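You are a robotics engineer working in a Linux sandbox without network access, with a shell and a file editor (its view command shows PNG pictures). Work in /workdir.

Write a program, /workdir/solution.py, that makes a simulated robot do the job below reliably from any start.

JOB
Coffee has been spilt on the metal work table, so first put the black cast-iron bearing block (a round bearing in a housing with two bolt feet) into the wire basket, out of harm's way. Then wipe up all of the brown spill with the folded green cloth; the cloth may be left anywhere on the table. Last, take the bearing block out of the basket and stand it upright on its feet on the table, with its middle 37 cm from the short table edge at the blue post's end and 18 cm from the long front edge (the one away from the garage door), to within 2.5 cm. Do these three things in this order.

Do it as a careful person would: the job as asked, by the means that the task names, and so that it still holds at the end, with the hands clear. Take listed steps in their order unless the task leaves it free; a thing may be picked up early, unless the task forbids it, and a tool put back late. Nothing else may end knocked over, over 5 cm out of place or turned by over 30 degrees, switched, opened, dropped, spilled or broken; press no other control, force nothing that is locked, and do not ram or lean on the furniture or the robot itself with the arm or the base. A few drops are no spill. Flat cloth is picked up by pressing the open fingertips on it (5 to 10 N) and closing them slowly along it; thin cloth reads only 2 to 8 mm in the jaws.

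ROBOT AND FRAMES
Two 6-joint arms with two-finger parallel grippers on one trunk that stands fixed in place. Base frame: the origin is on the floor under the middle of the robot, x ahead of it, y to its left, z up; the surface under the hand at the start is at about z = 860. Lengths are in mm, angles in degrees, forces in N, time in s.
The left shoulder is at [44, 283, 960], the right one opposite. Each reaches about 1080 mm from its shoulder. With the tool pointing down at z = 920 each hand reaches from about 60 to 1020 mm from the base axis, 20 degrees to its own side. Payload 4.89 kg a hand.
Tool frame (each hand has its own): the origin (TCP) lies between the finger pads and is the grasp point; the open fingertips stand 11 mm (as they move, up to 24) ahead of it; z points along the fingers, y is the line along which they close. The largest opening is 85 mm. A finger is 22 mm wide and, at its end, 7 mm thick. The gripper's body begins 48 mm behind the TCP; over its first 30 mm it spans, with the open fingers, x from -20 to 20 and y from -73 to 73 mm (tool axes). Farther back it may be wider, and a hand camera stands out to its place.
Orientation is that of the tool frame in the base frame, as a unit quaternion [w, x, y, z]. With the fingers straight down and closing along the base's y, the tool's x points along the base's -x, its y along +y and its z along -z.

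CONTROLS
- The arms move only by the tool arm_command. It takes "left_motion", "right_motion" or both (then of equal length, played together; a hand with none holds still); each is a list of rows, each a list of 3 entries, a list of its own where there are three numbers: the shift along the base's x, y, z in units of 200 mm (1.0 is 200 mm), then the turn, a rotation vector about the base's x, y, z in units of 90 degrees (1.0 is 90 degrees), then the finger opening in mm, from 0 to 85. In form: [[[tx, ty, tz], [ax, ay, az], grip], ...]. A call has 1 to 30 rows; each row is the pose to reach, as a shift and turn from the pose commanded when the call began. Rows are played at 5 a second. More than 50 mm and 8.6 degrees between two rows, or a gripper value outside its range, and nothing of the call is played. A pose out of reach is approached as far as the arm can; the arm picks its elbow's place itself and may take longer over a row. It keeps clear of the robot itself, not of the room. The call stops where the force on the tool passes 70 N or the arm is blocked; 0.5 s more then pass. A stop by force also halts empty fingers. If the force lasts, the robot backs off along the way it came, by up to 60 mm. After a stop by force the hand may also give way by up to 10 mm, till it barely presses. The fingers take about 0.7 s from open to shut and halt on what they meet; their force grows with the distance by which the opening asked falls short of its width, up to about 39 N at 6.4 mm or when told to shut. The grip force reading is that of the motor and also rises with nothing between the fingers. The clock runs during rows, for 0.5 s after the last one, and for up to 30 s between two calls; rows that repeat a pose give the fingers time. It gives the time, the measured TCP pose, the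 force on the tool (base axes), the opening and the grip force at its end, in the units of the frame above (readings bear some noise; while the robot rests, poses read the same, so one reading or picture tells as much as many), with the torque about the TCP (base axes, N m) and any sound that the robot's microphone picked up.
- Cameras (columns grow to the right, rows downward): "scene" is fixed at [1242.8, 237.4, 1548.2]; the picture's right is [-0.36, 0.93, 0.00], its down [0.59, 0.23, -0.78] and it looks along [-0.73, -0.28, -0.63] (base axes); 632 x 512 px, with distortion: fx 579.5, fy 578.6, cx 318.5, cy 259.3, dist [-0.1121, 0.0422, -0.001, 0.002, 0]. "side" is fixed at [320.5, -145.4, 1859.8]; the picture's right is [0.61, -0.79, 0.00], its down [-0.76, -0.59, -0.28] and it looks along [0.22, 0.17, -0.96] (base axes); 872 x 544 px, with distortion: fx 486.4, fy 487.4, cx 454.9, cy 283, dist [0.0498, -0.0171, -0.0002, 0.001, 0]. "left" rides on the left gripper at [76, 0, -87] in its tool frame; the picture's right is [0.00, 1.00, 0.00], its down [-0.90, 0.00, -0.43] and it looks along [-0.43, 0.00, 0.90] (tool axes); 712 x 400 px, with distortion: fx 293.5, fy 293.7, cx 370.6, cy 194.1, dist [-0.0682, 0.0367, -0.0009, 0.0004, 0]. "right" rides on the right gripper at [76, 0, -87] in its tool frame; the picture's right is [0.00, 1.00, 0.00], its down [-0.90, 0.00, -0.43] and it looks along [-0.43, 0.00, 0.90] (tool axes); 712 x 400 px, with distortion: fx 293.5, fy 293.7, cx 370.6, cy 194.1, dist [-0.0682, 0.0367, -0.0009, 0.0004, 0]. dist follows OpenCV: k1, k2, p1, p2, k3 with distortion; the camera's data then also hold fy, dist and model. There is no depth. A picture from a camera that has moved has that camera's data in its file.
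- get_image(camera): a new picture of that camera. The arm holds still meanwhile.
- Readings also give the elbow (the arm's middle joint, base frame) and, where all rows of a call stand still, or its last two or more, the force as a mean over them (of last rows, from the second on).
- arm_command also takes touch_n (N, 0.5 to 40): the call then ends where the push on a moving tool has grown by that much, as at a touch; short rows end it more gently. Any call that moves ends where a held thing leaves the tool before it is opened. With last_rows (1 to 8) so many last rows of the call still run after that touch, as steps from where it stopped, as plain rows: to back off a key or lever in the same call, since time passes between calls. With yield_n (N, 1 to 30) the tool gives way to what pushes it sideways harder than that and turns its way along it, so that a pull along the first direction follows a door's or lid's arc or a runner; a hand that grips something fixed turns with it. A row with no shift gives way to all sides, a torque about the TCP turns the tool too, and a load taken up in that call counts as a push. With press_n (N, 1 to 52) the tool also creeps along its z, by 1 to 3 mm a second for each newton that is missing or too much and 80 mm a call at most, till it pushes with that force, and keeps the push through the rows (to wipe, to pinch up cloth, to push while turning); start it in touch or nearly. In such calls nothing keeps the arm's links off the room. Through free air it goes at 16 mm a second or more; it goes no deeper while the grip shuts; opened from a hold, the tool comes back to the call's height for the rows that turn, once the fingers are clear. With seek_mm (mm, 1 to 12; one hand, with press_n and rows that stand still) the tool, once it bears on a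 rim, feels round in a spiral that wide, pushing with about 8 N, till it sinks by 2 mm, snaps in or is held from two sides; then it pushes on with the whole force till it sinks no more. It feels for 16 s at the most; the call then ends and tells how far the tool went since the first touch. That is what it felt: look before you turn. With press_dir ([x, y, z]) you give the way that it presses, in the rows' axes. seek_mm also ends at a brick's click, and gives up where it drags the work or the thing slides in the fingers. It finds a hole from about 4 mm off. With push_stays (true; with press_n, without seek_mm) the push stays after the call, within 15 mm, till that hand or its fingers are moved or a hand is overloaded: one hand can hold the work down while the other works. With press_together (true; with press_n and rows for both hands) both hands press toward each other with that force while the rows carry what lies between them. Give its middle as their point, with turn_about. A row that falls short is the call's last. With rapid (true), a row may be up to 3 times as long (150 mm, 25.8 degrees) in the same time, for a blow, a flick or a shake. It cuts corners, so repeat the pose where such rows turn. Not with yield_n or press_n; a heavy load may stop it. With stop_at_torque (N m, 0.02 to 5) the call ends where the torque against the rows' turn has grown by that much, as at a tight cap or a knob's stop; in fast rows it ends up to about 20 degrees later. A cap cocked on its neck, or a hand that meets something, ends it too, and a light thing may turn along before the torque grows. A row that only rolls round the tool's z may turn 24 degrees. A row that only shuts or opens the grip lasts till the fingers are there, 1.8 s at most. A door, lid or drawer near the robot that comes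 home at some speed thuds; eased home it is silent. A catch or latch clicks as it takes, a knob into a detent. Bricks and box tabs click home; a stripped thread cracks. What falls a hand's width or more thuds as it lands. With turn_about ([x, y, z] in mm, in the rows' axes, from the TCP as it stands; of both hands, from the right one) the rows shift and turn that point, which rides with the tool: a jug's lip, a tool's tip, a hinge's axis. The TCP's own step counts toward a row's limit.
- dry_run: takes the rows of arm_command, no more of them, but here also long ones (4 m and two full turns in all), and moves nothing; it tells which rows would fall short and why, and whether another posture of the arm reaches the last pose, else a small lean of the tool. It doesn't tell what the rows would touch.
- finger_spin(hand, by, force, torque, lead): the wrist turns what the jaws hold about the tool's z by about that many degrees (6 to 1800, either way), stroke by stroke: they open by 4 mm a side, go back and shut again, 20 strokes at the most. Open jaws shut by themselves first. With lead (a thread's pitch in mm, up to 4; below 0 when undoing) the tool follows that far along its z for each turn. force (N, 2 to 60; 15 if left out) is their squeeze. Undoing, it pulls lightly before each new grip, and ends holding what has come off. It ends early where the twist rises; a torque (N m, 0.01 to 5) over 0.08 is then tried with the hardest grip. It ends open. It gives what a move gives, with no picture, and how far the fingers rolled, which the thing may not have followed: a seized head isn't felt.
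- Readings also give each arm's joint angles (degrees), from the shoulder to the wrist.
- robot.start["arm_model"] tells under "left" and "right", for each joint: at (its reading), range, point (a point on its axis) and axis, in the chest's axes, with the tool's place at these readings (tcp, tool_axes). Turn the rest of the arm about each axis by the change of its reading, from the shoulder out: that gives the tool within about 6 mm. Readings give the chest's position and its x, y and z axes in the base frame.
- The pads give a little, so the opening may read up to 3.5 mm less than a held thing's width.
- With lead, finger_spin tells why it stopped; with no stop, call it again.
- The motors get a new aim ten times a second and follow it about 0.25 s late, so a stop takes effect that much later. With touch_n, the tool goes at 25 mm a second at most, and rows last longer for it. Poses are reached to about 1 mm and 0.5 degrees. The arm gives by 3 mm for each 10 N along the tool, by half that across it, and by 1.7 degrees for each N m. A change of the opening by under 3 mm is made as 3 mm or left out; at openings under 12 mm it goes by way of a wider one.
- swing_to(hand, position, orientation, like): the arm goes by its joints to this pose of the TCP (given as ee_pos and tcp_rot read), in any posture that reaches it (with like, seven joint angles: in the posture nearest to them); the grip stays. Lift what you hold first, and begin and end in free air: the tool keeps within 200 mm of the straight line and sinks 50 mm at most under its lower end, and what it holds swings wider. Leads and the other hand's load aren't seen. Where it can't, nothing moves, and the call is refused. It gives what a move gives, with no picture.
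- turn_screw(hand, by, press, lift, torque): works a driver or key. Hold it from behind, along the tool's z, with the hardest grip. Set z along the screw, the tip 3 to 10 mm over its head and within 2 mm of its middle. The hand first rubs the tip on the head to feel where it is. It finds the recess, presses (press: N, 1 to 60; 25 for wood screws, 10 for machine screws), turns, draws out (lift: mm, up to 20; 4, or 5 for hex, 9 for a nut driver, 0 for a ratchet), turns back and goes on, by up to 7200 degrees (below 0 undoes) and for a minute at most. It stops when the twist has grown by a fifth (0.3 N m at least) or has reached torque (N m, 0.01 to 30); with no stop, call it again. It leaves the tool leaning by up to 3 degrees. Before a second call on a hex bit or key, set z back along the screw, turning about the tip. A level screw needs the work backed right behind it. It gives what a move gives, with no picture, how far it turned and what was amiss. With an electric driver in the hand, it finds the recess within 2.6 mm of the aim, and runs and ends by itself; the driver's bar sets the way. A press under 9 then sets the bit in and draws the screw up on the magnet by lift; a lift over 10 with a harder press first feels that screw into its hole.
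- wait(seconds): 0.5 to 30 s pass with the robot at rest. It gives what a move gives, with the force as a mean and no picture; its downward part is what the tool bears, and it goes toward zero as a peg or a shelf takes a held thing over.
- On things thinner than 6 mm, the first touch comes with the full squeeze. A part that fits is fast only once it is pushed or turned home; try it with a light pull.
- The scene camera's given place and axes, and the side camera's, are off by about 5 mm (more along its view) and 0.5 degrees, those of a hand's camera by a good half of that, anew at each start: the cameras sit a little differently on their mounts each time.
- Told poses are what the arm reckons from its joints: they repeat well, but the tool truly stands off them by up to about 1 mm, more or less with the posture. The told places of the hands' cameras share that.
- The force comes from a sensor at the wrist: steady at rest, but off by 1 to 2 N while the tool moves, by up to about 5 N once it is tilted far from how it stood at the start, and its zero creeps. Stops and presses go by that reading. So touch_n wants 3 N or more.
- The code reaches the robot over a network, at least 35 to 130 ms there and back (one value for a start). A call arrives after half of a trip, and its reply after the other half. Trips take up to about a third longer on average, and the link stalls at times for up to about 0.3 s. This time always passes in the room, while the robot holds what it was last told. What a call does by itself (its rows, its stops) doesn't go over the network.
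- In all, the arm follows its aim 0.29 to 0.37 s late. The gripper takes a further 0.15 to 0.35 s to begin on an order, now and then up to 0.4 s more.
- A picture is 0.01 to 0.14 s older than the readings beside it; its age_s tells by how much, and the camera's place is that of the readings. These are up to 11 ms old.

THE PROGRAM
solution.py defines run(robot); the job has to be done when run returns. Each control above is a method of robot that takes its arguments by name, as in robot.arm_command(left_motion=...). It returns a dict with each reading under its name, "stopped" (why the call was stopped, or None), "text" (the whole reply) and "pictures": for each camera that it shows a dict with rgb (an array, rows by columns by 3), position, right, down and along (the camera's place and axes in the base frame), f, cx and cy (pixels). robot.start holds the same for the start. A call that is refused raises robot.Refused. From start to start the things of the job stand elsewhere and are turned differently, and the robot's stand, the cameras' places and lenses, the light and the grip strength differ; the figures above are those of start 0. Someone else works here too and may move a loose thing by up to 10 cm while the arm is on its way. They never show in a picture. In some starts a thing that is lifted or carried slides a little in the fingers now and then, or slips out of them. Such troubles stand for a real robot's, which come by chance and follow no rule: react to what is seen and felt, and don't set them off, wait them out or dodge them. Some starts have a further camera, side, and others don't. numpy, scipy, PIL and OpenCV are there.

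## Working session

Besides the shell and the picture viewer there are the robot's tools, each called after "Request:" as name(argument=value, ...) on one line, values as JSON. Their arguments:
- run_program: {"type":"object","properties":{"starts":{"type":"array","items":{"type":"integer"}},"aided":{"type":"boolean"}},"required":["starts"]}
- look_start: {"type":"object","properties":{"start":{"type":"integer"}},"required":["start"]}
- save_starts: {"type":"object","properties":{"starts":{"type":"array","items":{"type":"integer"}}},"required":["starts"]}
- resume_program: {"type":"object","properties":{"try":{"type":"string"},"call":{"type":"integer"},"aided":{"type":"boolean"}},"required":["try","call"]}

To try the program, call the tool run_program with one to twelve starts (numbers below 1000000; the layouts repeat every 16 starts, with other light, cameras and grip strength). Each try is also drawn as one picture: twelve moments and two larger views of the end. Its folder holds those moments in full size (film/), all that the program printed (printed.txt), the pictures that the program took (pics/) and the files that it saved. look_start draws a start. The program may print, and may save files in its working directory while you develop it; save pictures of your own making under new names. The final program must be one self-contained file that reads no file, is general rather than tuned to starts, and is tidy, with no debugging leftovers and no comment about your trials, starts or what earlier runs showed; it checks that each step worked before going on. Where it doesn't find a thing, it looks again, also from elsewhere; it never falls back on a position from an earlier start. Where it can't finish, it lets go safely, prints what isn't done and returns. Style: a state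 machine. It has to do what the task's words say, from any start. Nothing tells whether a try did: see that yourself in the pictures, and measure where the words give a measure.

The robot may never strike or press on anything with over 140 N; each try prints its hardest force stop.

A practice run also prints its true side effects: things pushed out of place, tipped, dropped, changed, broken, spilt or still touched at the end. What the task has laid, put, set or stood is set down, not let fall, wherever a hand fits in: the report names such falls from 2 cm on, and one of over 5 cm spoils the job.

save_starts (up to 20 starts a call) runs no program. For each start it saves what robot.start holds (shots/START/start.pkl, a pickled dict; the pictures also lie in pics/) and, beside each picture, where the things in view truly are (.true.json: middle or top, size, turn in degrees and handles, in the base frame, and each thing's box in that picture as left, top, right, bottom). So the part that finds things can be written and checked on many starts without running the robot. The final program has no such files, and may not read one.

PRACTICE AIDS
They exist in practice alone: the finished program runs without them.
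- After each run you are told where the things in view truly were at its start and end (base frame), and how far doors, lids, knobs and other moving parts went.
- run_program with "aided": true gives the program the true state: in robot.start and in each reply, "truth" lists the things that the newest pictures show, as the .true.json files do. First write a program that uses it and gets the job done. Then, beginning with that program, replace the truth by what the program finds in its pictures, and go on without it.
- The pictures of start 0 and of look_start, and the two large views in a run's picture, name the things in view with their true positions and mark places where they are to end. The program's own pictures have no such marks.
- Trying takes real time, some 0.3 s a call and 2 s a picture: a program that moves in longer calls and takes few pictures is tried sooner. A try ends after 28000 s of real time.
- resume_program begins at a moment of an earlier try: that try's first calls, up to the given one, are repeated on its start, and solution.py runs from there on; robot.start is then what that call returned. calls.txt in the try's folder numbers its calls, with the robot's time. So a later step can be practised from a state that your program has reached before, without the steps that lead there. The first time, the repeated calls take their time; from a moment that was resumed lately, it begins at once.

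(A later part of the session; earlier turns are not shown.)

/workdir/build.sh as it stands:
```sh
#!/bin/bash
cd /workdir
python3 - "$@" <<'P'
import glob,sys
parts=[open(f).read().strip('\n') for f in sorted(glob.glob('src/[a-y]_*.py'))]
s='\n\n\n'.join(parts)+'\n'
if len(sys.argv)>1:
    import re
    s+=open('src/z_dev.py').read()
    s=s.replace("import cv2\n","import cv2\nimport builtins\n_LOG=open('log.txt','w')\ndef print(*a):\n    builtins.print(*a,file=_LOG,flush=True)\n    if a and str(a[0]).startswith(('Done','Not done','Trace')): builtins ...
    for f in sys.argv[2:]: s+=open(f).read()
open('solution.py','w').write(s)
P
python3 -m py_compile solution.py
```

```bash
cd /workdir && cat src/b_view.py src/c_find.py
```

```text
# ---------------------------------------------------------------- pictures

def sample(image, pixels, outside=0.0):
    """The image's values at (column, row) places."""
    flat = pixels.reshape(-1, 2).astype(np.float32)
    padded = np.resize(flat, (len(flat) // 1024 + 1, 1024, 2))
    values = cv2.remap(image, padded, None, cv2.INTER_LINEAR, borderValue=(outside,) * 3)
    return values.reshape((-1,) + image.shape[2:])[:len(flat)].reshape(pixels.shape[:-1] + image.shape[2:])


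class View:
    """One picture with its camera, and a mask of the pixels that nothing known hides."""

    def __init__(self, picture, correction=(0, 0, 0)):
        self.place = np.array(picture["position"], float) + correction
        self.axes = np.array([picture["right"], picture["down"], picture["along"]], float)
        self.focal = np.array([picture["f"], picture.get("fy", picture["f"])])
        self.centre = np.array([picture["cx"], picture["cy"]])
        self.dist = np.array(picture.get("dist", np.zeros(5)), float)
        rgb = cv2.GaussianBlur(picture["rgb"].astype(np.float32), (0, 0), 0.6)
        self.colour = np.log(rgb + 12.0)
        self.tone = np.log(rgb.mean(2) + 12.0)
        self.usual = float(np.percentile(self.tone, 68))
        # Low where the picture is green, and low where it is full of fine lines.
        self.pale = self.colour @ np.float32([0.5, -1, 0.5])
        detail = np.abs(self.tone - cv2.GaussianBlur(self.tone, (0, 0), 1.6))
        self.calm = -np.log(cv2.GaussianBlur(detail, (0, 0), 1.2) + 0.012)
        self.clear = np.pad(np.ones_like(self.tone[2:-2, 2:-2]), 2)

    def behind(self, balls):
        """The same view with all that these balls (x, y, z, radius) hide masked out."""
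        rows, columns = self.tone.shape
        coarse = np.stack(np.meshgrid(np.arange(1.5, columns, 4), np.arange(1.5, rows, 4)), -1)
        offsets = balls[:, :3] - self.place
        depth = self.rays(coarse) @ offsets.T
        hidden = (depth > 0) & (np.sum(offsets ** 2, 1) - depth ** 2 < balls[:, 3] ** 2)
        view = copy.copy(self)
        view.clear = self.clear * cv2.resize((~hidden.any(-1)).astype(np.float32), (columns, rows))
        return view

    def project(self, points):
        local = (np.asarray(points, float) - self.place) @ self.axes.T
        flat = np.clip(local[..., :2] / np.maximum(local[..., 2:], 1e-3), -3, 3)
        x, y = flat[..., 0], flat[..., 1]
        k1, k2, p1, p2, k3 = self.dist
        square = np.minimum(x * x + y * y, 2.2)
        gain = 1 + square * (k1 + square * (k2 + square * k3))
        bent = np.stack([x * gain + 2 * p1 * x * y + p2 * (square + 2 * x * x),
                         y * gain + 2 * p2 * x * y + p1 * (square + 2 * y * y)], -1)
        return bent * self.focal + self.centre

    def rays(self, pixels):
        flat = (np.asarray(pixels, float).reshape(-1, 1, 2) - self.centre) / self.focal
        straight = cv2.undistortPoints(flat, np.eye(3), self.dist)[:, 0]
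        rays = np.column_stack([straight, np.ones(len(straight))]) @ self.axes
        return (rays / np.linalg.norm(rays, axis=1, keepdims=True)).reshape(np.shape(pixels)[:-1] + (3,))

    def sees(self, points):
        return sample(self.clear, self.project(points)) > 0.9

    def scale(self, point):
        """Pixels to the mm at a point."""
        return float(self.focal[0] / max((point - self.place) @ self.axes[2], 30.0))

    def from_above(self, image, grid):
        """The image's values at the grid's points, and which of these are in sight."""
        pixels = self.project(grid)
        return sample(image, pixels), sample(self.clear, pixels) > 0.9


def level_grid(frame, xs, ys, z):
    """Points on a level plane, indexed [x, y], in the axes of a frame that lies on the table."""
    x, y = np.meshgrid(xs, ys, indexing="ij")
    return apply(frame, np.stack([x, y, np.full(x.shape, z - frame[2, 3])], -1))


def blobs(mask, least):
    """The masks of connected patches of at least so many cells, the largest first."""
    labels, _ = ndimage.label(mask)
    sizes = np.bincount(labels.ravel())
    return [labels == k for k in np.argsort(-sizes) if k and sizes[k] >= least]


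# ---------------------------------------------------------------- fitting shapes to pictures

def box(xs, ys, zs):
    return np.array([(x, y, z) for x in xs for y in ys for z in zs], float)


def lattice(reach, step, zs=(0,)):
    """Shifts on a square grid, the shortest first."""
    steps = np.arange(-reach, reach + 0.1, step)
    shifts = box(steps, steps, zs)
    return shifts[np.argsort(np.linalg.norm(shifts, axis=1), kind="stable")]


def drum(radius, ys):
    """Corners of a cylinder about the y axis."""
    around = np.radians(np.arange(0, 360, 15))
    return np.array([(radius * np.cos(a), y, radius * np.sin(a)) for a in around for y in ys])


def outline(view, frame, parts, spacing):
    """Points on the outline of a body made of convex parts, and the outline's normals in the picture."""
    points, pixels, normals, hulls = [], [], [], []
    for part in parts:
        flat = view.project(apply(frame, part))
        order = cv2.convexHull(flat.astype(np.float32), returnPoints=False)[:, 0]
        ends, flat_ends = part[np.r_[order, order[0]]], flat[np.r_[order, order[0]]]
        sides = np.diff(flat_ends, axis=0)
        lengths = np.linalg.norm(sides, axis=1) + 1e-6
        outward = sides[:, ::-1] * [1, -1] / lengths[:, None]
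        run = np.r_[0, np.cumsum(lengths)]
        marks = np.arange(0, min(run[-1], 3000), spacing * view.scale(frame[:3, 3]))
        side = np.searchsorted(run, marks, "right") - 1
        share = ((marks - run[side]) / lengths[side])[:, None]
        points.append(ends[side] + share * (ends[side + 1] - ends[side]))
        pixels.append(flat_ends[side] + share * sides[side])
        normals.append(outward[side])
        hulls.append((outward, np.sum(outward * flat_ends[:-1], 1)))
    points, pixels, normals = np.vstack(points), np.vstack(pixels), np.vstack(normals)
    free = np.all([((pixels + normals) @ outward.T - levels).max(1) > 0 for outward, levels in hulls], 0)
    return points[free], normals[free]


def contrast(view, image, frames, marks, width, cap):
    """For each frame: how much lower the image is inside the outline than outside, from -1 to 1."""
    points, normals = marks
    pixels = view.project(apply(frames, points))
    step = normals * max(1.5, width * view.scale(frames[0, :3, 3]))
    seen = sample(view.clear, pixels + step) > 0.9
    rise = np.clip((sample(image, pixels + step) - sample(image, pixels - step)) / cap, -1, 1)
    return np.sum(rise * seen, 1) / np.maximum(seen.sum(1), 0.6 * len(points) + 1)


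def refine(frame, judge, spread, rounds=10):
    """Improves a pose by drawing ever closer variants of it. spread: base axes' shifts, then turns."""
    chance, spread = np.random.default_rng(0), np.array(spread, float)
    for _ in range(rounds):
        steps = chance.standard_normal((120, 6)) * spread
        steps = np.vstack([np.zeros(6), steps, -steps])
        scores = judge(varied(frame, steps), 0.6 * spread[:3].max())
        best = steps[np.argsort(-scores)[:16]]
        frame = varied(frame, best.mean(0))
        spread = 0.45 * spread + 0.55 * best.std(0)
    return frame, float(judge(frame[None], 2.0)[0])


def varied(frame, steps):
    return pose(frame[:3, 3] + steps[..., :3], turn(steps[..., 3:]) @ frame[:3, :3])


def mount_error(picture, tool, opening):
    """How far a hand's camera sits off its told place, in the tool's axes, from where it sees the finger pads."""
    view = View(picture)
    end = tip_reach(opening) - 3
    pads = [box([-11, 11], [side * opening / 2], [end - 36, end]) for side in (-1, 1)]

    def judge(frames, width):
        marks = outline(view, tool @ frames[0], pads, 2.0)
        return contrast(view, view.tone, tool @ frames, marks, np.clip(width / 2, 0.8, 1.5), 0.5)

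    frames = pose(lattice(9, 1.5, np.arange(-12, 13, 2)))
    frame, score = refine(frames[judge(frames, 3.0).argmax()], judge, (1, 1, 1.5, 0, 0, 0), 5)
    return -frame[:3, 3] if score > 0.55 else None
# ---------------------------------------------------------------- the table

def line_evidence(view, frame, offsets, stations):
    """For lines across a frame's x axis, on the table's level: how far each stands out along its length."""
    colour, seen = view.from_above(view.colour, level_grid(frame, offsets, stations, TABLE_Z))
    stretches = (len(offsets), -1, 20)
    strength = np.linalg.norm(np.gradient(colour.reshape(*stretches, 3).mean(2), axis=0), axis=-1)
    beside = ndimage.convolve1d(strength, np.r_[1, 1, np.zeros(7), 1, 1] / 4, axis=0)
    seen = ndimage.minimum_filter1d(seen.reshape(stretches).all(2), 11, axis=0, mode="constant")
    standing = np.clip((strength - beside) / (strength + beside + 0.01), -0.7, 0.7) * seen
    mean = standing.sum(1) / np.maximum(seen.sum(1), 1)
    return np.maximum(0.7 * ndimage.maximum_filter1d(mean, 5) + 0.3 * mean, 0.02), seen.sum(1) >= 5


def find_edge(views, frames, offsets, stations):
    """The line on which the views agree best, as a frame on it, or None."""
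    scores = np.zeros((len(frames), len(offsets)))
    for k, frame in enumerate(frames):
        evidence, seen = np.moveaxis([line_evidence(view, frame, offsets, stations) for view in views], 1, 0)
        count = seen.sum(0)
        scores[k] = (count >= 2) * np.prod(np.where(seen, evidence, 1), 0) ** (1 / np.maximum(count, 1))
    k, i = np.unravel_index(scores.argmax(), scores.shape)
    return frames[k] @ pose([offsets[i], 0, 0]) if scores[k, i] > 0.3 else None


def find_table(views):
    """The table's frame: at its front left corner, x into the table, y out past the short edge."""
    frames = [pose(TABLE_Z * UP, turn(yaw * UP)) for yaw in np.arange(-6, 6.1, 0.5)]
    front = find_edge(views, frames, np.arange(240, 700, 2.0), np.arange(-520, 280, 2.0))
    if front is None:
        return None
    quarter = pose(rotation=turn(90 * UP))
    end = find_edge(views, [front @ quarter], np.arange(100, 700, 2.0), np.arange(-400, 0, 2.0))
    return None if end is None else end @ quarter.T


# ---------------------------------------------------------------- the bearing block
# Its frame: at the middle of the bore, x along the feet, y toward the jutting inner ring, z up.

BORE_HEIGHT = 32.0
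FOOT = (-29.5, -17.5)
BLOCK_PARTS = [np.vstack([box([side * 37.5, side * 57.5], [-16, 16], FOOT), box([side * 29], [-10.5, 10.5], FOOT),
                          box([side * 61.5], [-12.5, 12.5], FOOT)]) for side in (-1, 1)]
BLOCK_PARTS += [np.vstack([drum(30, [-10.5, 10.5]), box([-35, 35], [-10.5, 10.5], [FOOT[0], -20])]),
                drum(10.5, [0, 19.5]) + UP]
BLOCK_CORNERS = np.vstack(BLOCK_PARTS + [box([-59, 59], [-14, 14], [-BORE_HEIGHT])])
BLOCK_INSIDE = np.vstack([box([-52, -38, -24, -8, 8, 24, 38, 52], [0], [-24]), box([-20, 20], [0], [-8, 8]),
                          box([-10, 0, 10], [0], [20])])
NIPPLE = np.array([[-24.0, 0.0, 24.0]])
# Roll and pitch: on its feet, on its plain face, on its ring, then leaning against something.
ATTITUDES = [(0, 0), (97, 0), (-81, 0), (45, 0), (-45, 0), (0, 30), (0, -30), (90, 30), (-90, 30)]
STABLE_UPS = np.array([turn([roll, 0, 0])[2] for roll, _ in ATTITUDES[:3]])


def resting(place, rotation, level):
    """The block, turned like that, with its lowest point on a level."""
    return pose([place[0], place[1], level - (BLOCK_CORNERS @ rotation[2]).min()], rotation)


def block_likeness(views, frames, width):
    """Scores poses by the block's darkness and by its dark outline, away from the bright grease nipple."""
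    total = 0.0
    for view in views:
        points, normals = outline(view, frames[0], BLOCK_PARTS, 4.0)
        nipple = apply(frames[0], NIPPLE)
        apart = np.linalg.norm(view.project(apply(frames[0], points)) - view.project(nipple), axis=1)
        dull = (apart > 12 * view.scale(nipple[0])) | (view.scale(nipple[0]) < view.scale(frames[0, :3, 3]))
        marks = points[dull], normals[dull]
        pixels = view.project(apply(frames, BLOCK_INSIDE))
        dark, seen = np.clip((view.usual - sample(view.tone, pixels) - 0.3) / 0.6, -1, 1), sample(view.clear, pixels)
        total += 0.75 * contrast(view, view.tone, frames, marks, max(width, 2.0), 1.0)
        total += 0.25 * np.sum(dark * seen, 1) / np.maximum(seen.sum(1), len(BLOCK_INSIDE) / 2)
    return total / len(views)


def settle_block(views, frame, level):
    """Refines a pose of the block as it rests on a level, trying the ring on both of its sides."""
    def judge(frames, width):
        gap = apply(frames, BLOCK_CORNERS)[..., 2].min(1) - level
        tilt = np.degrees(np.arccos(np.clip((frames[:, 2, :3] @ STABLE_UPS.T).max(1), -1, 1)))
        return block_likeness(views, frames, width) - 0.01 * np.abs(gap) - 0.008 * np.minimum(tilt, 8)

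    fits = [refine(resting(frame[:3, 3], frame[:3, :3] @ turn(flip * UP), level), judge, (4, 4, 2, 5, 5, 5))
            for flip in (0, 180)]
    return max(fits, key=lambda fit: fit[1])


def search_block(views, spot, level):
    """The best pose of the block about a spot, whether it stands, lies or leans, and its score."""
    shifts, rough = lattice(24, 6), []
    for roll, pitch in ATTITUDES:
        for yaw in range(0, 360, 15):
            rotation = turn(yaw * UP) @ turn([0, pitch, 0]) @ turn([roll, 0, 0])
            frames = shifted(resting(spot, rotation, level), shifts)
            scores = block_likeness(views, frames, 5.0)
            rough.append((frames[scores.argmax()], scores.max(), (roll, pitch)))
    rough.sort(key=lambda guess: -guess[1])
    chosen = rough[:3] + [next(guess for guess in rough if guess[2] == attitude) for attitude in ATTITUDES[:3]]
    return max((settle_block(views, guess[0], level) for guess in chosen), key=lambda fit: fit[1])


def held_block(view, tool, block):
    """The block between the fingers, where it can only slide and turn in the pads' plane, and seldom does."""
    start = np.linalg.inv(tool) @ block

    def judge(frames, width):
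        slide = np.linalg.norm(frames[:, :3, 3] - start[:3, 3], axis=1)
        twist = np.linalg.norm(turn_between(start, frames), axis=1)
        return block_likeness([view], tool @ frames, width) - 0.01 * np.minimum(np.hypot(slide, twist), 12)

    fits = [refine(shifted(start, [0, 0, out]), judge, (spread, 0, spread, 0, 1.5 * spread, 0))
            for out, spread in ((0, 1.5), (6, 6))]
    frame, score = max(fits, key=lambda fit: fit[1])
    return tool @ frame, score


def dark_spots(views, grid, most):
    """Places of the grid (4 mm wide) that are dark over some width in the views that see them."""
    tones, seen = np.moveaxis([view.from_above(view.usual - view.tone, grid) for view in views], 1, 0)
    dark = ndimage.gaussian_filter(np.sum(np.clip(tones, 0, 1) * seen, 0) / np.maximum(seen.sum(0), 1), 3.5)
    peaks = (dark == ndimage.maximum_filter(dark, 9)) & (dark > 0.4)
    return grid[peaks][np.argsort(-dark[peaks])[:most]]


# ---------------------------------------------------------------- the basket
# Its frame: on the table under its middle, x along the bail.

BASKET_HALF = np.array([124.0, 84.0])
BASKET_FLOOR, BASKET_RIM, BAIL_HEIGHT, BAIL_HALF = 14.0, 71.0, 192.0, 127.0
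BASKET_BODY = box([-127, 127], [-87, 87], [BASKET_FLOOR - 2, BASKET_RIM + 1])
BASKET_GRIP = drum(8, [-50, 50])[:, [1, 0, 2]] + BAIL_HEIGHT * UP


def basket_judge(views):
    """Scores poses by the bail's black grip and by the outline of the wire mesh; it stands about upright."""
    def judge(frames, width):
        total = 0.0
        for view in views:
            grip = outline(view, frames[0], [BASKET_GRIP], 4.0)
            body = outline(view, frames[0], [BASKET_BODY], 7.0)
            total += 0.4 * contrast(view, view.tone, frames, grip, np.clip(width, 2.0, 6.0), 0.8)
            total += 0.6 * contrast(view, view.calm, frames, body, max(width, 4.0), 0.8)
        tilt = np.degrees(np.arccos(np.clip(frames[:, 2, 2], -1, 1)))
        return total / len(views) - 0.006 * tilt - 0.003 * np.abs(frames[:, 2, 3] - TABLE_Z)
    return judge


def settle_basket(views, frame, spread=1.0):
    judge = basket_judge(views)
    upright = pose([*frame[:2, 3], TABLE_Z], turn(heading(frame[:3, 0]) * UP))
    rough, _ = refine(upright, judge, spread * np.array([6, 6, 0, 0, 0, 3]), 6)
    return refine(rough, judge, (3, 3, 2, 1.2, 1.2, 1), 10)


def find_basket(views, table):
    """The basket's pose and score, starting from dark bars at the height of its bail."""
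    grid = level_grid(table, np.arange(-60, 300, 3.0), np.arange(-1150, -200, 3.0), TABLE_Z + BAIL_HEIGHT)
    tones, seen = np.moveaxis([view.from_above(view.usual - view.tone, grid) for view in views], 1, 0)
    dark = (np.sum(np.clip(tones, 0, 0.8) * seen, 0) / np.maximum(seen.sum(0), 1)).astype(np.float32)
    offsets = level_grid(np.eye(4), np.arange(-66, 67, 3.0), np.arange(-66, 67, 3.0), 0)
    yaws, responses = np.arange(0, 180, 7.5), []
    for yaw in yaws:
        along, across, _ = np.moveaxis(np.abs(offsets @ turn(yaw * UP)), -1, 0)
        bar, around = (along < 48) & (across < 7), (along < 64) & (across < 20) & ((along > 54) | (across > 11))
        responses.append(cv2.filter2D(dark, -1, bar / bar.sum() - around / around.sum()))
    best = np.max(responses, 0)
    peaks = np.argwhere(best == ndimage.maximum_filter(best, 15))
    fits = []
    for i, j in peaks[np.argsort(-best[tuple(peaks.T)])[:12]]:
        frame = pose(grid[i, j], table[:3, :3] @ turn(yaws[np.argmax(responses, 0)[i, j]] * UP))
        fits.append(settle_basket([view for view in views if view.sees(grid[i, j])] or views, frame))
    return max(fits, key=lambda fit: fit[1])


# ---------------------------------------------------------------- the cloth and the spill

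CLOTH_HALF, CLOTH_HEIGHT = np.array([82.0, 82.0]), 20.0
CLOTH_BODY = box([-77, 77], [-77, 77], [3, 17])


def find_cloth(view, table):
    """The pose of the largest green patch, taken as a square pad, or None."""
    grid = level_grid(table, np.arange(-100, 520, 3.0), np.arange(-1000, 100, 3.0), TABLE_Z + 15)
    pale, seen = view.from_above(view.pale, grid)
    patches = blobs(seen & (pale < np.median(view.pale) - 0.25), 700)
    if not patches:
        return None
    centre, _, yaw = cv2.minAreaRect(grid[patches[0]][:, :2].astype(np.float32))

    def judge(frames, width):
        return contrast(view, view.pale, frames, outline(view, frames[0], [CLOTH_BODY], 8.0), max(width, 5.0), 0.4)

    frame, score = refine(pose([*centre, TABLE_Z], turn(yaw * UP)), judge, (15, 15, 0, 0, 0, 6))
    return frame if score > 0.4 else None


def find_spill(view, table):
    """The brown points on the free front of the table."""
    grid = level_grid(table, np.arange(8, 330, 2.0), np.arange(-800, -8, 2.0), TABLE_Z)
    colour, seen = view.from_above(view.colour, grid)
    if not seen.any():
        return np.zeros((0, 3))
    tint = colour - np.median(colour[seen], 0)
    brown = seen & (tint[..., 0] - tint[..., 2] > 0.25) & (tint[..., 0] - tint[..., 1] > 0.08)
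    return grid[np.any([np.zeros_like(brown)] + blobs(brown, 4), 0)]
```

```bash
cd /workdir && cat src/z_dev.py hook_drop.py exp_right.py cases.py edit.py lg.sh summ.py tp.py; ls runs
```

```text
# ================= development shim
import pickle, time, traceback, os
_look, _play, _run = Body.look, Body.play, Job.run
_N = [0]; JOB = [None]
def _fmt(T): return '%s yaw %.0f tilt %.0f roll %.0f' % (np.round(T[:3, 3]).astype(int), heading(T[:3, 0]), np.degrees(np.arccos(np.clip(T[2, 2], -1, 1))), np.degrees(np.arcsin(np.clip(T[2,1],-1,1))))
class _Tap:
    def __init__(s, r): s.r = r; s.start = r.start; s.Refused = r.Refused; s.last = None
    def arm_command(s, **k): return s.r.arm_command(**k)
    def get_image(s, **k):
        s.last = s.r.get_image(**k); return s.last
def look(self, camera):
    v = _look(self, camera); r = self.robot.last; p = dict(r['pictures'][camera]); j = JOB[0]
    p['position'] = v.place; p['rgb'] = cv2.imencode('.png', p['rgb'])[1]
    tr = {t['name'][:5]: t for t in r.get('truth', []) if 'centre' in t}
    pickle.dump(dict(pic=p, balls=self.balls(camera), cam=camera, tool=self.tool(camera) if camera in HANDS else None, truth=tr, block=j.block, hold=j.hold,
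                     room=None if j.room is None else dict(j.room.__dict__), state=j.state), open('L%03d.pkl' % _N[0], 'wb'))
    print('   look %d %s' % (_N[0], camera), *['%s %s y%s t%s' % (k, [round(a) for a in tr[k]['centre']], tr[k].get('yaw'), tr[k].get('tilt')) for k in ('black', 'wire ', 'folde') if k in tr])
    _N[0] += 1
    return v
def play(self, hand, poses, **o):
    s = _play(self, hand, poses, **o); T = self.tool(hand)
    print('   t%.1f %s n%d %s yaw %.0f err %.1f w %.1f f %s %s %s %s' % (self.reading['clock'], hand[0], len(poses), np.round(T[:3, 3]).astype(int), heading(-T[:3, 0] + T[:3, 2]), distance(T, poses[-1]), self.width(hand), self.reading[hand + '_contact_force'], o or '', (s or '')[:(40 if 'touch_n' in o else 110)], self.reading.get('sound') or ''))
    return s
Body.look, Body.play = look, play
def _wrap(name):
    f = globals()[name]
    def g(*a, **k):
        r = f(*a, **k)
        if JOB[0].state != 'survey' and not _DEPTH[0] or name == 'find_basket':
            print('      %s' % name, _fmt(r[0]), '%.2f' % r[1])
        return r
    def h(*a, **k):
        _DEPTH[0] += 1
        try: r = f(*a, **k)
        finally: _DEPTH[0] -= 1
        if not _DEPTH[0] and r[0] is not None: print('      %s' % name, _fmt(r[0]), '%.2f' % r[1])
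        return r
    globals()[name] = h
_DEPTH = [0]
for _n in ('search_block', 'settle_block', 'held_block', 'find_basket', 'settle_basket'): _wrap(_n)
def _state(name):
    f = getattr(Job, name)
    def g(self):
        self.state = name; print('== %s (task %d)' % (name, self.task))
        r = f(self)
        if name == 'replan' or (name == 'choose' and r == self.pick and not self.righting): print('      way', self.grasp.hand, *['(%d,%d,%d|%d)' % (*w[:3, 3], heading((w @ self.grasp.tool)[:3, 2])) for w in self.way])
        if name in ('survey', 'inspect') and self.room is not None: print('      table', self.room.table[:2, 3].round(), 'spot', self.room.spot[:2].round(), 'cloth', _fmt(self.room.cloth), 'spill', len(self.room.spill), self.room.spill.mean(0).round() if len(self.room.spill) else '')
        return r
    g.__name__ = name
    setattr(Job, name, g)
for _n in [n for n in ('survey locate choose pick carry put_down let_go wipe inspect recover finish give_up stand_up replan').split() if hasattr(Job, n)]: _state(_n)
def run(robot):
    JOB[0] = j = Job(_Tap(robot)); j.state = ''
    if 'HOOK' in globals(): HOOK(j)
    try: j.run()
    except Exception: print(traceback.format_exc())

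def HOOK(j):
    rng = np.random.default_rng(int(j.robot.start['pictures']['scene']['rgb'].astype(int).sum()) % 100000)
    task = (STOW, STAND)[rng.integers(2)]; g0 = rng.uniform(-60, 55); done = []
    inner = Body.play
    def play(self, hand, poses, **o):
        if not done and j.state == 'carry' and j.task == task and not o and j.hold is not None:
            B = np.array(poses) @ np.linalg.inv(j.hold); g = j.room.wall_gap(B[:, :3, 3])
            ok = (B[:, 2, 3] > 970) & ((g < g0) if task == STOW else (g > g0))
            if ok.any():
                k = int(np.argmax(ok)); done.append(1); print('HOOK drop task %d gap %.0f' % (task, g[k]))
                if k: inner(self, hand, poses[:k])
                self.openings[hand] = 48.0; inner(self, hand, [poses[k]] * 4)
                self.openings[hand] = 0.0; inner(self, hand, [poses[k]] * 5)
                return 'the held thing left the tool'
        return inner(self, hand, poses, **o)
    Body.play = play

def run(robot):
    JOB[0] = j = Job(_Tap(robot)); j.state = 'survey'; b = j.body; h = 'right'; b.openings[h] = 80.0
    Body.play = _play
    def truth():
        r = robot.get_image(camera='scene'); t = [t for t in r['truth'] if 'pillow' in t['name'] and 'centre' in t]
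        return t[0] if t else dict(centre=[0, 0, 0], tilt=-1, yaw=0)
    block = resting([575, -17], turn(64.5 * UP) @ turn([-81, 0, 0]), 860)
    for (y0, z0, lean, sweep) in VARIANTS:
        up = np.sign(block[2, 1]); a = np.radians(lean)
        G = grasp_pose([0, y0 * up, z0], [up, 0, 0], np.array([0, -up * np.cos(a), -np.sin(a)]), 0, 0)
        b.go(h, backed(block @ G, 100)); b.move(h, backed(block @ G, 20), 80); s = b.move(h, block @ G, 25, touch_n=8); b.grip(h, 0)
        out = ['w %.1f' % b.width(h), 'touch' if s else '', 'err %.0f' % distance(b.tool(h), block @ G), 'fz%.0f' % b.lift_force(h), 't%s |' % truth()['tilt']]
        edge = np.array([0, -16 * up, -32.]); hold = np.linalg.inv(block) @ b.tool(h)
        at = lambda f: block @ pose(edge, turn([-up * sweep * f, 0, 0])) @ pose(-edge) @ hold
        for k in (1, 2, 3, 4):
            b.play(h, [at(f / 4) for f in np.linspace(k - 1, k, 6)[1:]]); t = truth(); out.append('t%s w%.1f fz%.0f |' % (t['tilt'], b.width(h), b.lift_force(h)))
        b.grip(h, 80); t2 = truth()
        builtins.print((y0, z0, lean, sweep), *out, 'after', t2['centre'], t2['tilt'], t2['yaw'])
        b.go(h, backed(b.tool(h), 110))
        if t2['tilt'] < 60:
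            break
        block = resting(t2['centre'], turn((t2['yaw'] + 180) * UP) @ turn([-81, 0, 0]), 860)
VARIANTS = [(9, 24, 74, 81), (9, 14, 74, 81), (7, 19, 60, 81)]
exec(open('tv.py').read())
import os
def case(run,n):
    """Job with room and fitted block from looks n-1,n of a run."""
    s=int(run.split('start')[1]); st=pickle.load(open(f'shots/{s%16}/start.pkl','rb'))
    class R: start=st; Refused=KeyError
    j=Job(R); V=[L(run,k) for k in (n-1,n)]; j.room=V[1].room; j.surveyed=True; j.set_down=False
    t=np.array(V[1].d['truth']['black']['centre'],float); j.V=V
    j.block,sc=search_block([v.behind(j.room.black_parts()) for v in V],t,j.ground(t)); j.task=STOW if len(j.room.spill) else STAND
    return j
CASES={64:24,65:34,66:44,67:64,68:27,70:72,71:20,74:18}
if __name__=='__main__':
    ims=[]
    for s,n in CASES.items():
        j=case('016_start%d'%s,n); b=j.block; r=j.room; v=j.V[1]
        print(s,'in basket frame',to_local(r.basket,b[:3,3]).round(),'yaw',round(heading(b[:3,0])-heading(r.basket[:3,0]))%360,'up',b[2,:3].round(2),'table',to_local(r.table,b[:3,3]).round(),'block_room %.0f'%r.block_room(b[None])[0])
        print('    ',[(g.hand[0],int(access(r,j.body.arms,g,b[None])[0])) for g in grasps_of(b,(52,40,25,10,-15,-40))])
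        im=draw(v,[b]); c=v.project(b[:3,3]).astype(int); x=np.clip(c[0]-170,0,712-340); y=np.clip(c[1]-140,0,400-280)
        ims.append(im[y:y+280,x:x+340])
    cv2.imwrite('v/a.png',np.vstack([np.hstack(ims[:4]),np.hstack(ims[4:])]))
def sub(f,a,b,n=1):
    s=open(f).read(); assert s.count(a)>=1,(f,a); assert n!=1 or s.count(a)==1,(f,a,s.count(a)); open(f,'w').write(s.replace(a,b))
def cut(f,a,b,new):
    s=open(f).read(); i=s.index(a); j=s.index(b,i); open(f,'w').write(s[:i]+new+s[j:])
F='src/f_job.py'; C='src/c_find.py'; D='src/d_plan.py'; E='src/e_body.py'; A='src/a_base.py'; B='src/b_view.py'; Z='src/z_dev.py'
#!/bin/bash
# lg.sh run from to : compact log
sed -n "${2},${3}p" runs/$1/log.txt | sed -E 's/ wire  \[[^]]*\] y[-0-9.]+ t[0-9]+//; s/ folde \[[^]]*\] y[-0-9.]+ t[0-9]+//; s/^ +/ /; s/stopped in row ([0-9]+) \((left|right) hand\):/STOP\1/' | awk '/^== survey/{s=1;print;next} /^==/{s=0} !(s && (/search_block/||/^ t[0-9]/||/^ look/))' | cut -c1-170
import sys,glob,re
for d in sorted(glob.glob(f'/workdir/runs/{sys.argv[1]}_*'),key=lambda d:int(d.split('start')[1])):
    t=open(d+'/log.txt').read()
    st=re.findall(r'^== (\w+) \(task (\d)',t,re.M); o=[];k=None
    for n,a in st:
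        if a!=k: o.append('|'); k=a
        o.append({'survey':'S','locate':'L','choose':'c','pick':'p','carry':'>','put_down':'d','let_go':'g','wipe':'W','inspect':'i','finish':'F','replan':'R','stand_up':'U','recover':'!','give_up':'X'}[n])
    sc=lambda n:[float(x) for x in re.findall(n+r' .* (-?\d\.\d\d)$',t,re.M)]
    m=lambda n:'%.2f'%min(sc(n)) if sc(n) else '-'
    ex=[l for l in t.split('\n') if re.match(r'(\w+: |Trace|\w+Error|HOOK)',l)]
    print(d.split('/')[-1],''.join(o),'min settle',m('settle_block'),'held',m('held_block'),'bask',m('settle_basket'),*ex[:6])
import pickle,json,glob,time,sys
for f in sorted(glob.glob('src/[a-f]_*.py')): exec(open(f).read())
def layout(i):
    s=pickle.load(open(f'shots/{i}/start.pkl','rb')); th={}
    for f in glob.glob(f'shots/{i}/pics/*.true.json'):
        for t in json.load(open(f))['things']: th[t['name'][:5]+('_top' if 'top' in t else '')]=t
    st=th['table_top']['top']; table=pose([st[0]-135,st[1]+784,860])
    b=th['wire ']; basket=pose([*b['centre'][:2],860],turn((b['yaw']+90)*UP))
    c=th['folde']; cloth=pose([*c['centre'][:2],860],turn(c['yaw']*UP))
    k=th['black']; block=pose([*k['centre'][:2],892],turn(90*UP))
    room=Room(table,basket,cloth,None)
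    room.spill=apply(table,[[160+45*np.cos(a),-314+45*np.sin(a),0] for a in np.arange(0,6.3,0.3)])
    class R: start=s; Refused=KeyError
    j=Job(R); j.room=room; j.block=block; j.surveyed=True
    return j
def show(j,quiet=False):
    room,g,way=j.room,j.grasp,j.way; D=along_way(way)
    if not quiet: print('    ',g.hand,'acc %.0f hand %.0f block %.0f edge %.0f'%(access(room,j.body.arms,g,j.block[None])[0],room.hand_room(j.body.arms[g.hand],D@g.tool,g.width).min(),room.block_room(D).min(),room.edge_gap(D[:,:3,3]).min()),
      ' '.join('(%d,%d,%d|%d)'%(*to_local(room.table,w[:3,3])[:2],w[2,3]-892,heading((w@g.tool)[:3,2])) for w in way))
    w=way[-1]; j.block=resting(w[:3,3],w[:3,:3],j.ground(w[:3,3])); j.set_down=True
def play_out(j,quiet=False):
    n=0
    for _ in range(7):
        try: st=j.choose().__name__
        except Setback as e: return 'FAIL task %d after %d'%(j.task,n)
        if st=='wipe': j.task=STAND; j.room.spill=j.room.spill[:0]; j.room.cloth[:3,3]=apply(j.room.table,[[170,-115,0]])[0]
        elif st=='finish': return 'ok %d'%n
        elif j.righting:
            j.block=righting_way(j.block[None])[-1][0]; n+=1
            if not quiet: print('     right',j.grasp.hand)
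        else: show(j,quiet); n+=1
    return 'LOOP'
if __name__=='__main__':
  for i in map(int,sys.argv[1:]):
    j=layout(i); room=j.room; t0=time.time()
    print(i,'basket',np.round(to_local(room.table,room.basket[:3,3])[:2]),round(heading(room.basket[:3,0])%180),'table',room.table[:2,3])
    print('    ',play_out(j),'%.0f s'%(time.time()-t0))
002_start0
003_start0
004_start0
005_start15
005_start5
006_start5
007_start0
007_start5
008_start14
009_start18
009_start19
009_start20
009_start22
009_start23
009_start27
009_start31
009_start41
010_start15
011_start0
011_start1
011_start5
011_start6
012_start0
012_start34
012_start42
012_start43
012_start44
012_start45
012_start5
012_start6
013_start0
013_start48
013_start49
013_start5
013_start50
013_start51
013_start52
013_start53
013_start55
013_start56
014_start5
015_start55
016_start64
016_start65
016_start66
016_start67
016_start68
016_start70
016_start71
016_start74
017_start70
018_start70
```

```bash
cd /workdir && ./build.sh && grep -c "" solution.py && grep -n "truth\|pickle\|open(" solution.py; echo ok
```

```text
1427
ok
```

Request:
run_program(starts=[100,101,102,103])

```text
start 100: the program ran to its end; ended at 196 s after 103 calls; force stops 1, the hardest at 70 N; side effects: none; picture: runs/019_start100/film.png
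truly, at the start (base frame, mm): black pillow block bearing middle [807.0, -18.0, 893.0], turned -90.0 degrees; wire parts basket top [506.0, -307.0, 874.0], turned -85.0 degrees; folded cleaning cloth middle [577.0, 215.0, 870.0], turned -77.0 degrees; table front strip top [525.0, -470.0, 860.0], turned -90.0 degrees; wire parts basket middle [506.0, -307.0, 960.0], turned -85.0 degrees; split coupling cover middle [810.0, 226.0, 892.0], turned -90.0 degrees; dark v-belt sheave middle [805.0, 102.0, 872.0], turned -90.0 degrees; bearing inner ring middle [805.0, -18.0, 892.0], turned to 0.0 degrees (shut 0.0, open 360.0); polished stepped shaft middle [872.0, 76.0, 873.0], turned -90.0 degrees
truly, at the end (base frame, mm): black pillow block bearing middle [570.0, -56.0, 893.0], turned -160.0 degrees; wire parts basket top [506.0, -307.0, 874.0], turned -85.0 degrees; folded cleaning cloth middle [562.0, 205.0, 870.0], turned -77.0 degrees; table front strip top [525.0, -470.0, 860.0], turned -90.0 degrees; wire parts basket middle [506.0, -307.0, 960.0], turned -85.0 degrees
truly, parts that move: bearing inner ring turns from 0 (shut) to 360 (open) degrees: 0 at the start, -0.3 to 3.4 on the way, 3.4 at the end; long puller jaw turns from -4 (shut) to 45 (open) degrees: -0 at the start, -0 to -0 on the way, -0 at the end; short puller jaw turns from -4 (shut) to 45 (open) degrees: -0 at the start, -0 to -0 on the way, -0 at the end; puller forcing screw turns from 0 (shut) to 6912 (open) degrees: 1440 at the start, 1440 to 1440 on the way, 1440 at the end; puller screw point slides from 0 (shut) to 24 (open) mm: 5 at the start, 5 to 5 on the way, 5 at the end
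Done.

start 101: the program ran to its end; ended at 193 s after 102 calls; force stops 0; side effects: none; picture: runs/019_start101/film.png
truly, at the start (base frame, mm): black pillow block bearing middle [804.0, 53.0, 893.0], turned -90.0 degrees; wire parts basket top [520.0, -210.0, 874.0], turned 0.0 degrees; folded cleaning cloth middle [463.0, 286.0, 870.0], turned -179.0 degrees; table front strip top [525.0, -370.0, 860.0], turned -90.0 degrees; wire parts basket middle [520.0, -210.0, 960.0], turned 0.0 degrees; split coupling cover middle [810.0, 326.0, 892.0], turned -90.0 degrees; dark v-belt sheave middle [805.0, 202.0, 872.0], turned -90.0 degrees; bearing inner ring middle [802.0, 53.0, 892.0], turned to 0.0 degrees (shut 0.0, open 360.0); polished stepped shaft middle [872.0, 176.0, 873.0], turned -90.0 degrees; steel spur gear middle [725.0, -505.0, 874.0], turned -90.0 degrees; long puller jaw middle [928.0, 185.0, 868.0], turned to -0.0 degrees (shut -4.0, open 45.0); stainless tank lid middle [950.0, -232.0, 891.0], turned -90.0 degrees; scrubbing brush middle [815.0, -515.0, 877.0], turned -8.0 degrees; set-screw shaft collar middle [700.0, -580.0, 867.0], turned -90.0 degrees; short puller jaw middle [949.0, 153.0, 868.0], turned to -0.0 degrees (shut -4.0, open 45.0); brass terminal plate middle [969.0, -121.0, 894.0], turned -90.0 degrees
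truly, at the end (base frame, mm): black pillow block bearing middle [571.0, 42.0, 893.0], turned -150.0 degrees; wire parts basket top [520.0, -210.0, 874.0], turned 0.0 degrees; folded cleaning cloth middle [558.0, 315.0, 870.0], turned -177.0 degrees; table front strip top [525.0, -370.0, 860.0], turned -90.0 degrees
truly, parts that move: bearing inner ring turns from 0 (shut) to 360 (open) degrees: 0 at the start, -6.3 to 0.3 on the way, -5.7 at the end; long puller jaw turns from -4 (shut) to 45 (open) degrees: -0 at the start, -0 to -0 on the way, -0 at the end; short puller jaw turns from -4 (shut) to 45 (open) degrees: -0 at the start, -0 to -0 on the way, -0 at the end; puller forcing screw turns from 0 (shut) to 6912 (open) degrees: 1440 at the start, 1440 to 1440 on the way, 1440 at the end; puller screw point slides from 0 (shut) to 24 (open) mm: 5 at the start, 5 to 5 on the way, 5 at the end
Done.

start 102: the program ran to its end; ended at 206 s after 116 calls; force stops 2, the hardest at 70 N; side effects: none; picture: runs/019_start102/film.png
truly, at the start (base frame, mm): black pillow block bearing middle [923.0, 13.0, 893.0], turned -90.0 degrees; wire parts basket top [590.0, -239.0, 868.0], turned 94.0 degrees; folded cleaning cloth middle [715.0, 227.0, 870.0], turned -16.0 degrees; table front strip top [625.0, -420.0, 860.0], turned -90.0 degrees; wire parts basket middle [586.0, -239.0, 954.0], turned 94.0 degrees
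truly, at the end (base frame, mm): black pillow block bearing middle [672.0, -7.0, 893.0], turned -131.0 degrees; wire parts basket top [590.0, -239.0, 868.0], turned 94.0 degrees; folded cleaning cloth middle [662.0, 244.0, 870.0], turned -15.0 degrees; table front strip top [625.0, -420.0, 860.0], turned -90.0 degrees
truly, parts that move: bearing inner ring turns from 0 (shut) to 360 (open) degrees: 0 at the start, -5.8 to 0 on the way, -3.6 at the end; long puller jaw turns from -4 (shut) to 45 (open) degrees: -0 at the start, -0 to -0 on the way, -0 at the end; short puller jaw turns from -4 (shut) to 45 (open) degrees: -0 at the start, -0 to -0 on the way, -0 at the end; puller forcing screw turns from 0 (shut) to 6912 (open) degrees: 1440 at the start, 1440 to 1440 on the way, 1440 at the end; puller screw point slides from 0 (shut) to 24 (open) mm: 5 at the start, 5 to 5 on the way, 5 at the end
Done.

start 103: the program ran to its end; ended at 186 s after 97 calls; force stops 0; side effects: none; picture: runs/019_start103/film.png
truly, at the start (base frame, mm): black pillow block bearing middle [873.0, 63.0, 893.0], turned -90.0 degrees; wire parts basket top [541.0, -201.0, 874.0], turned -24.0 degrees; folded cleaning cloth middle [567.0, 279.0, 870.0], turned 130.0 degrees; table front strip top [575.0, -370.0, 860.0], turned -90.0 degrees; wire parts basket middle [541.0, -201.0, 960.0], turned -24.0 degrees; split coupling cover middle [860.0, 326.0, 892.0], turned -90.0 degrees; dark v-belt sheave middle [855.0, 202.0, 872.0], turned -90.0 degrees; polished stepped shaft middle [922.0, 176.0, 873.0], turned -90.0 degrees
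truly, at the end (base frame, mm): black pillow block bearing middle [624.0, 44.0, 893.0], turned -54.0 degrees; wire parts basket top [541.0, -201.0, 874.0], turned -24.0 degrees; folded cleaning cloth middle [619.0, 298.0, 870.0], turned 130.0 degrees; table front strip top [575.0, -370.0, 860.0], turned -90.0 degrees
truly, parts that move: bearing inner ring turns from 0 (shut) to 360 (open) degrees: 0 at the start, -0.1 to 3.4 on the way, 3.4 at the end; long puller jaw turns from -4 (shut) to 45 (open) degrees: -0 at the start, -0 to -0 on the way, -0 at the end; short puller jaw turns from -4 (shut) to 45 (open) degrees: -0 at the start, -0 to -0 on the way, -0 at the end; puller forcing screw turns from 0 (shut) to 6912 (open) degrees: 1440 at the start, 1440 to 1440 on the way, 1440 at the end; puller screw point slides from 0 (shut) to 24 (open) mm: 5 at the start, 5 to 5 on the way, 5 at the end
Done.
```

View /workdir/runs/019_start102/film.png

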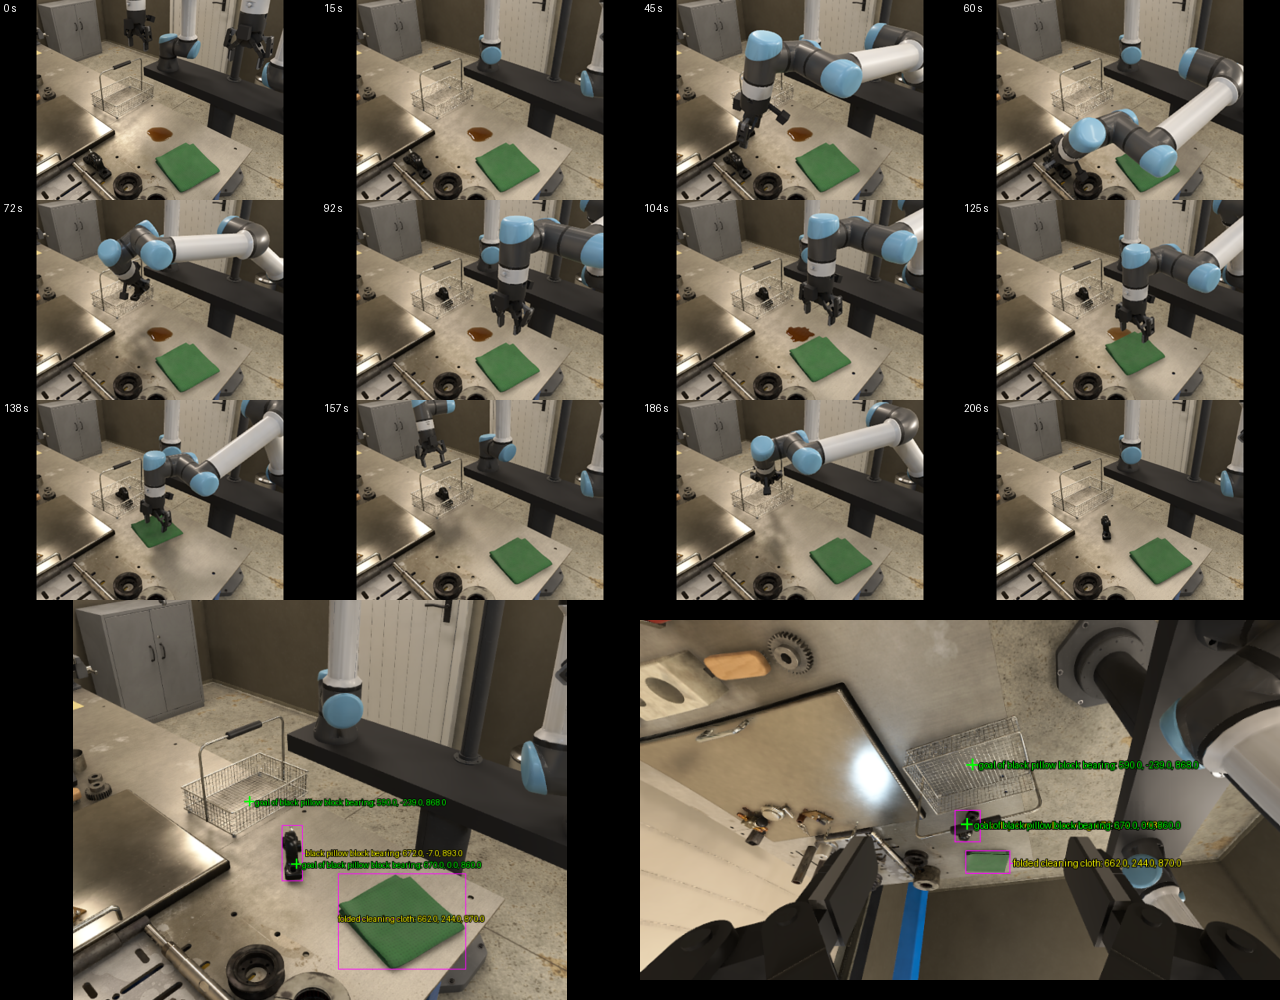

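```bash
cd /workdir
ls runs/019_start102; grep -n -i "force\|stop" runs/019_start102/calls.txt | cut -c1-260 | head -20; sed -n 1,3p runs/019_start102/calls.txt | cut -c1-300
```

```text
calls.txt
film
film.png
pics
printed.txt
solution.py
1 1.5 s arm_command
2 2.9 s arm_command
3 6.4 s arm_command
```

```bash
cd /workdir && for r in 013_start5 013_start55 016_start64 016_start67; do echo "--- $r"; grep -n -B3 -A1 -i "force on\|passed 70\|70 N" runs/$r/log.txt | sed -E 's/ wire  \[[^]]*\] y[-0-9.]+ t[0-9]+//; s/black \[[^]]*\] y[-0-9.]+ t[0-9]+//; s/ +/ /g' | cut -c1-230 | head -14; done
```

```text
--- 013_start5
--- 013_start55
--- 016_start64
116- t165.6 l n8 [610 135 886] yaw 0 err 5.1 w 85.0 f [0.3, 2.0, 4.1] {'press_n': 9} 
117- t168.1 l n8 [600 78 884] yaw -0 err 3.1 w 85.0 f [-2.6, -1.8, 8.2] {'press_n': 9} 
118- t170.4 l n8 [584 21 882] yaw 0 err 2.0 w 85.0 f [1.8, -0.2, 5.3] {'press_n': 9} 
119: t172.6 l n8 [597 77 885] yaw 0 err 32.9 w 85.0 f [-2.2, -0.4, 6.6] {'press_n': 9} stopped in row 8 (left hand): the force on the tool passed its limit at 70 N (the readings are from after the 
120- t174.5 l n6 [ 597 78 1033] yaw -0 err 1.9 w 85.0 f [-0.5, -0.5, -0.7] 
--- 016_start67
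181- look 40 left folde [711, 227, 870] y143.0 t0
182- t218.6 l n5 [708 225 902] yaw -0 err 1.0 w 85.0 f [0.3, 0.3, -0.3] 
183- t221.1 l n8 [708 225 888] yaw -0 err 6.5 w 85.0 f [0.8, 1.3, 1.5] {'touch_n': 5} stopped in row 8 (left hand): the force 
184: t223.7 l n8 [680 132 887] yaw 0 err 18.6 w 85.0 f [-2.3, -0.4, 3.4] {'press_n': 9} stopped in row 8 (left hand): the force on the tool passed its limit at 70 N (the readings are from after the 
185- t225.6 l n6 [ 680 131 1036] yaw 0 err 1.1 w 85.0 f [0.3, 0.9, -1.1] 
--
194- look 43 left folde [687, 144, 870] y143.0 t0
195- t234.0 l n4 [685 141 904] yaw 0 err 0.7 w 85.0 f [0.6, 1.1, 0.1] 
196- t236.3 l n8 [685 141 888] yaw -0 err 6.6 w 85.0 f [0.2, 0.8, 1.2] {'touch_n': 5} stopped in row 8 (left hand): the force 
197: t238.4 l n8 [668 82 886] yaw 0 err 22.5 w 85.0 f [-1.3, 1.0, 2.2] {'press_n': 9} stopped in row 7 (left hand): the force on the tool passed its limit at 70 N (the readings are from after the 
198- t240.4 l n6 [ 667 83 1037] yaw 0 err 0.8 w 85.0 f [0.1, 0.9, -0.9] 
```

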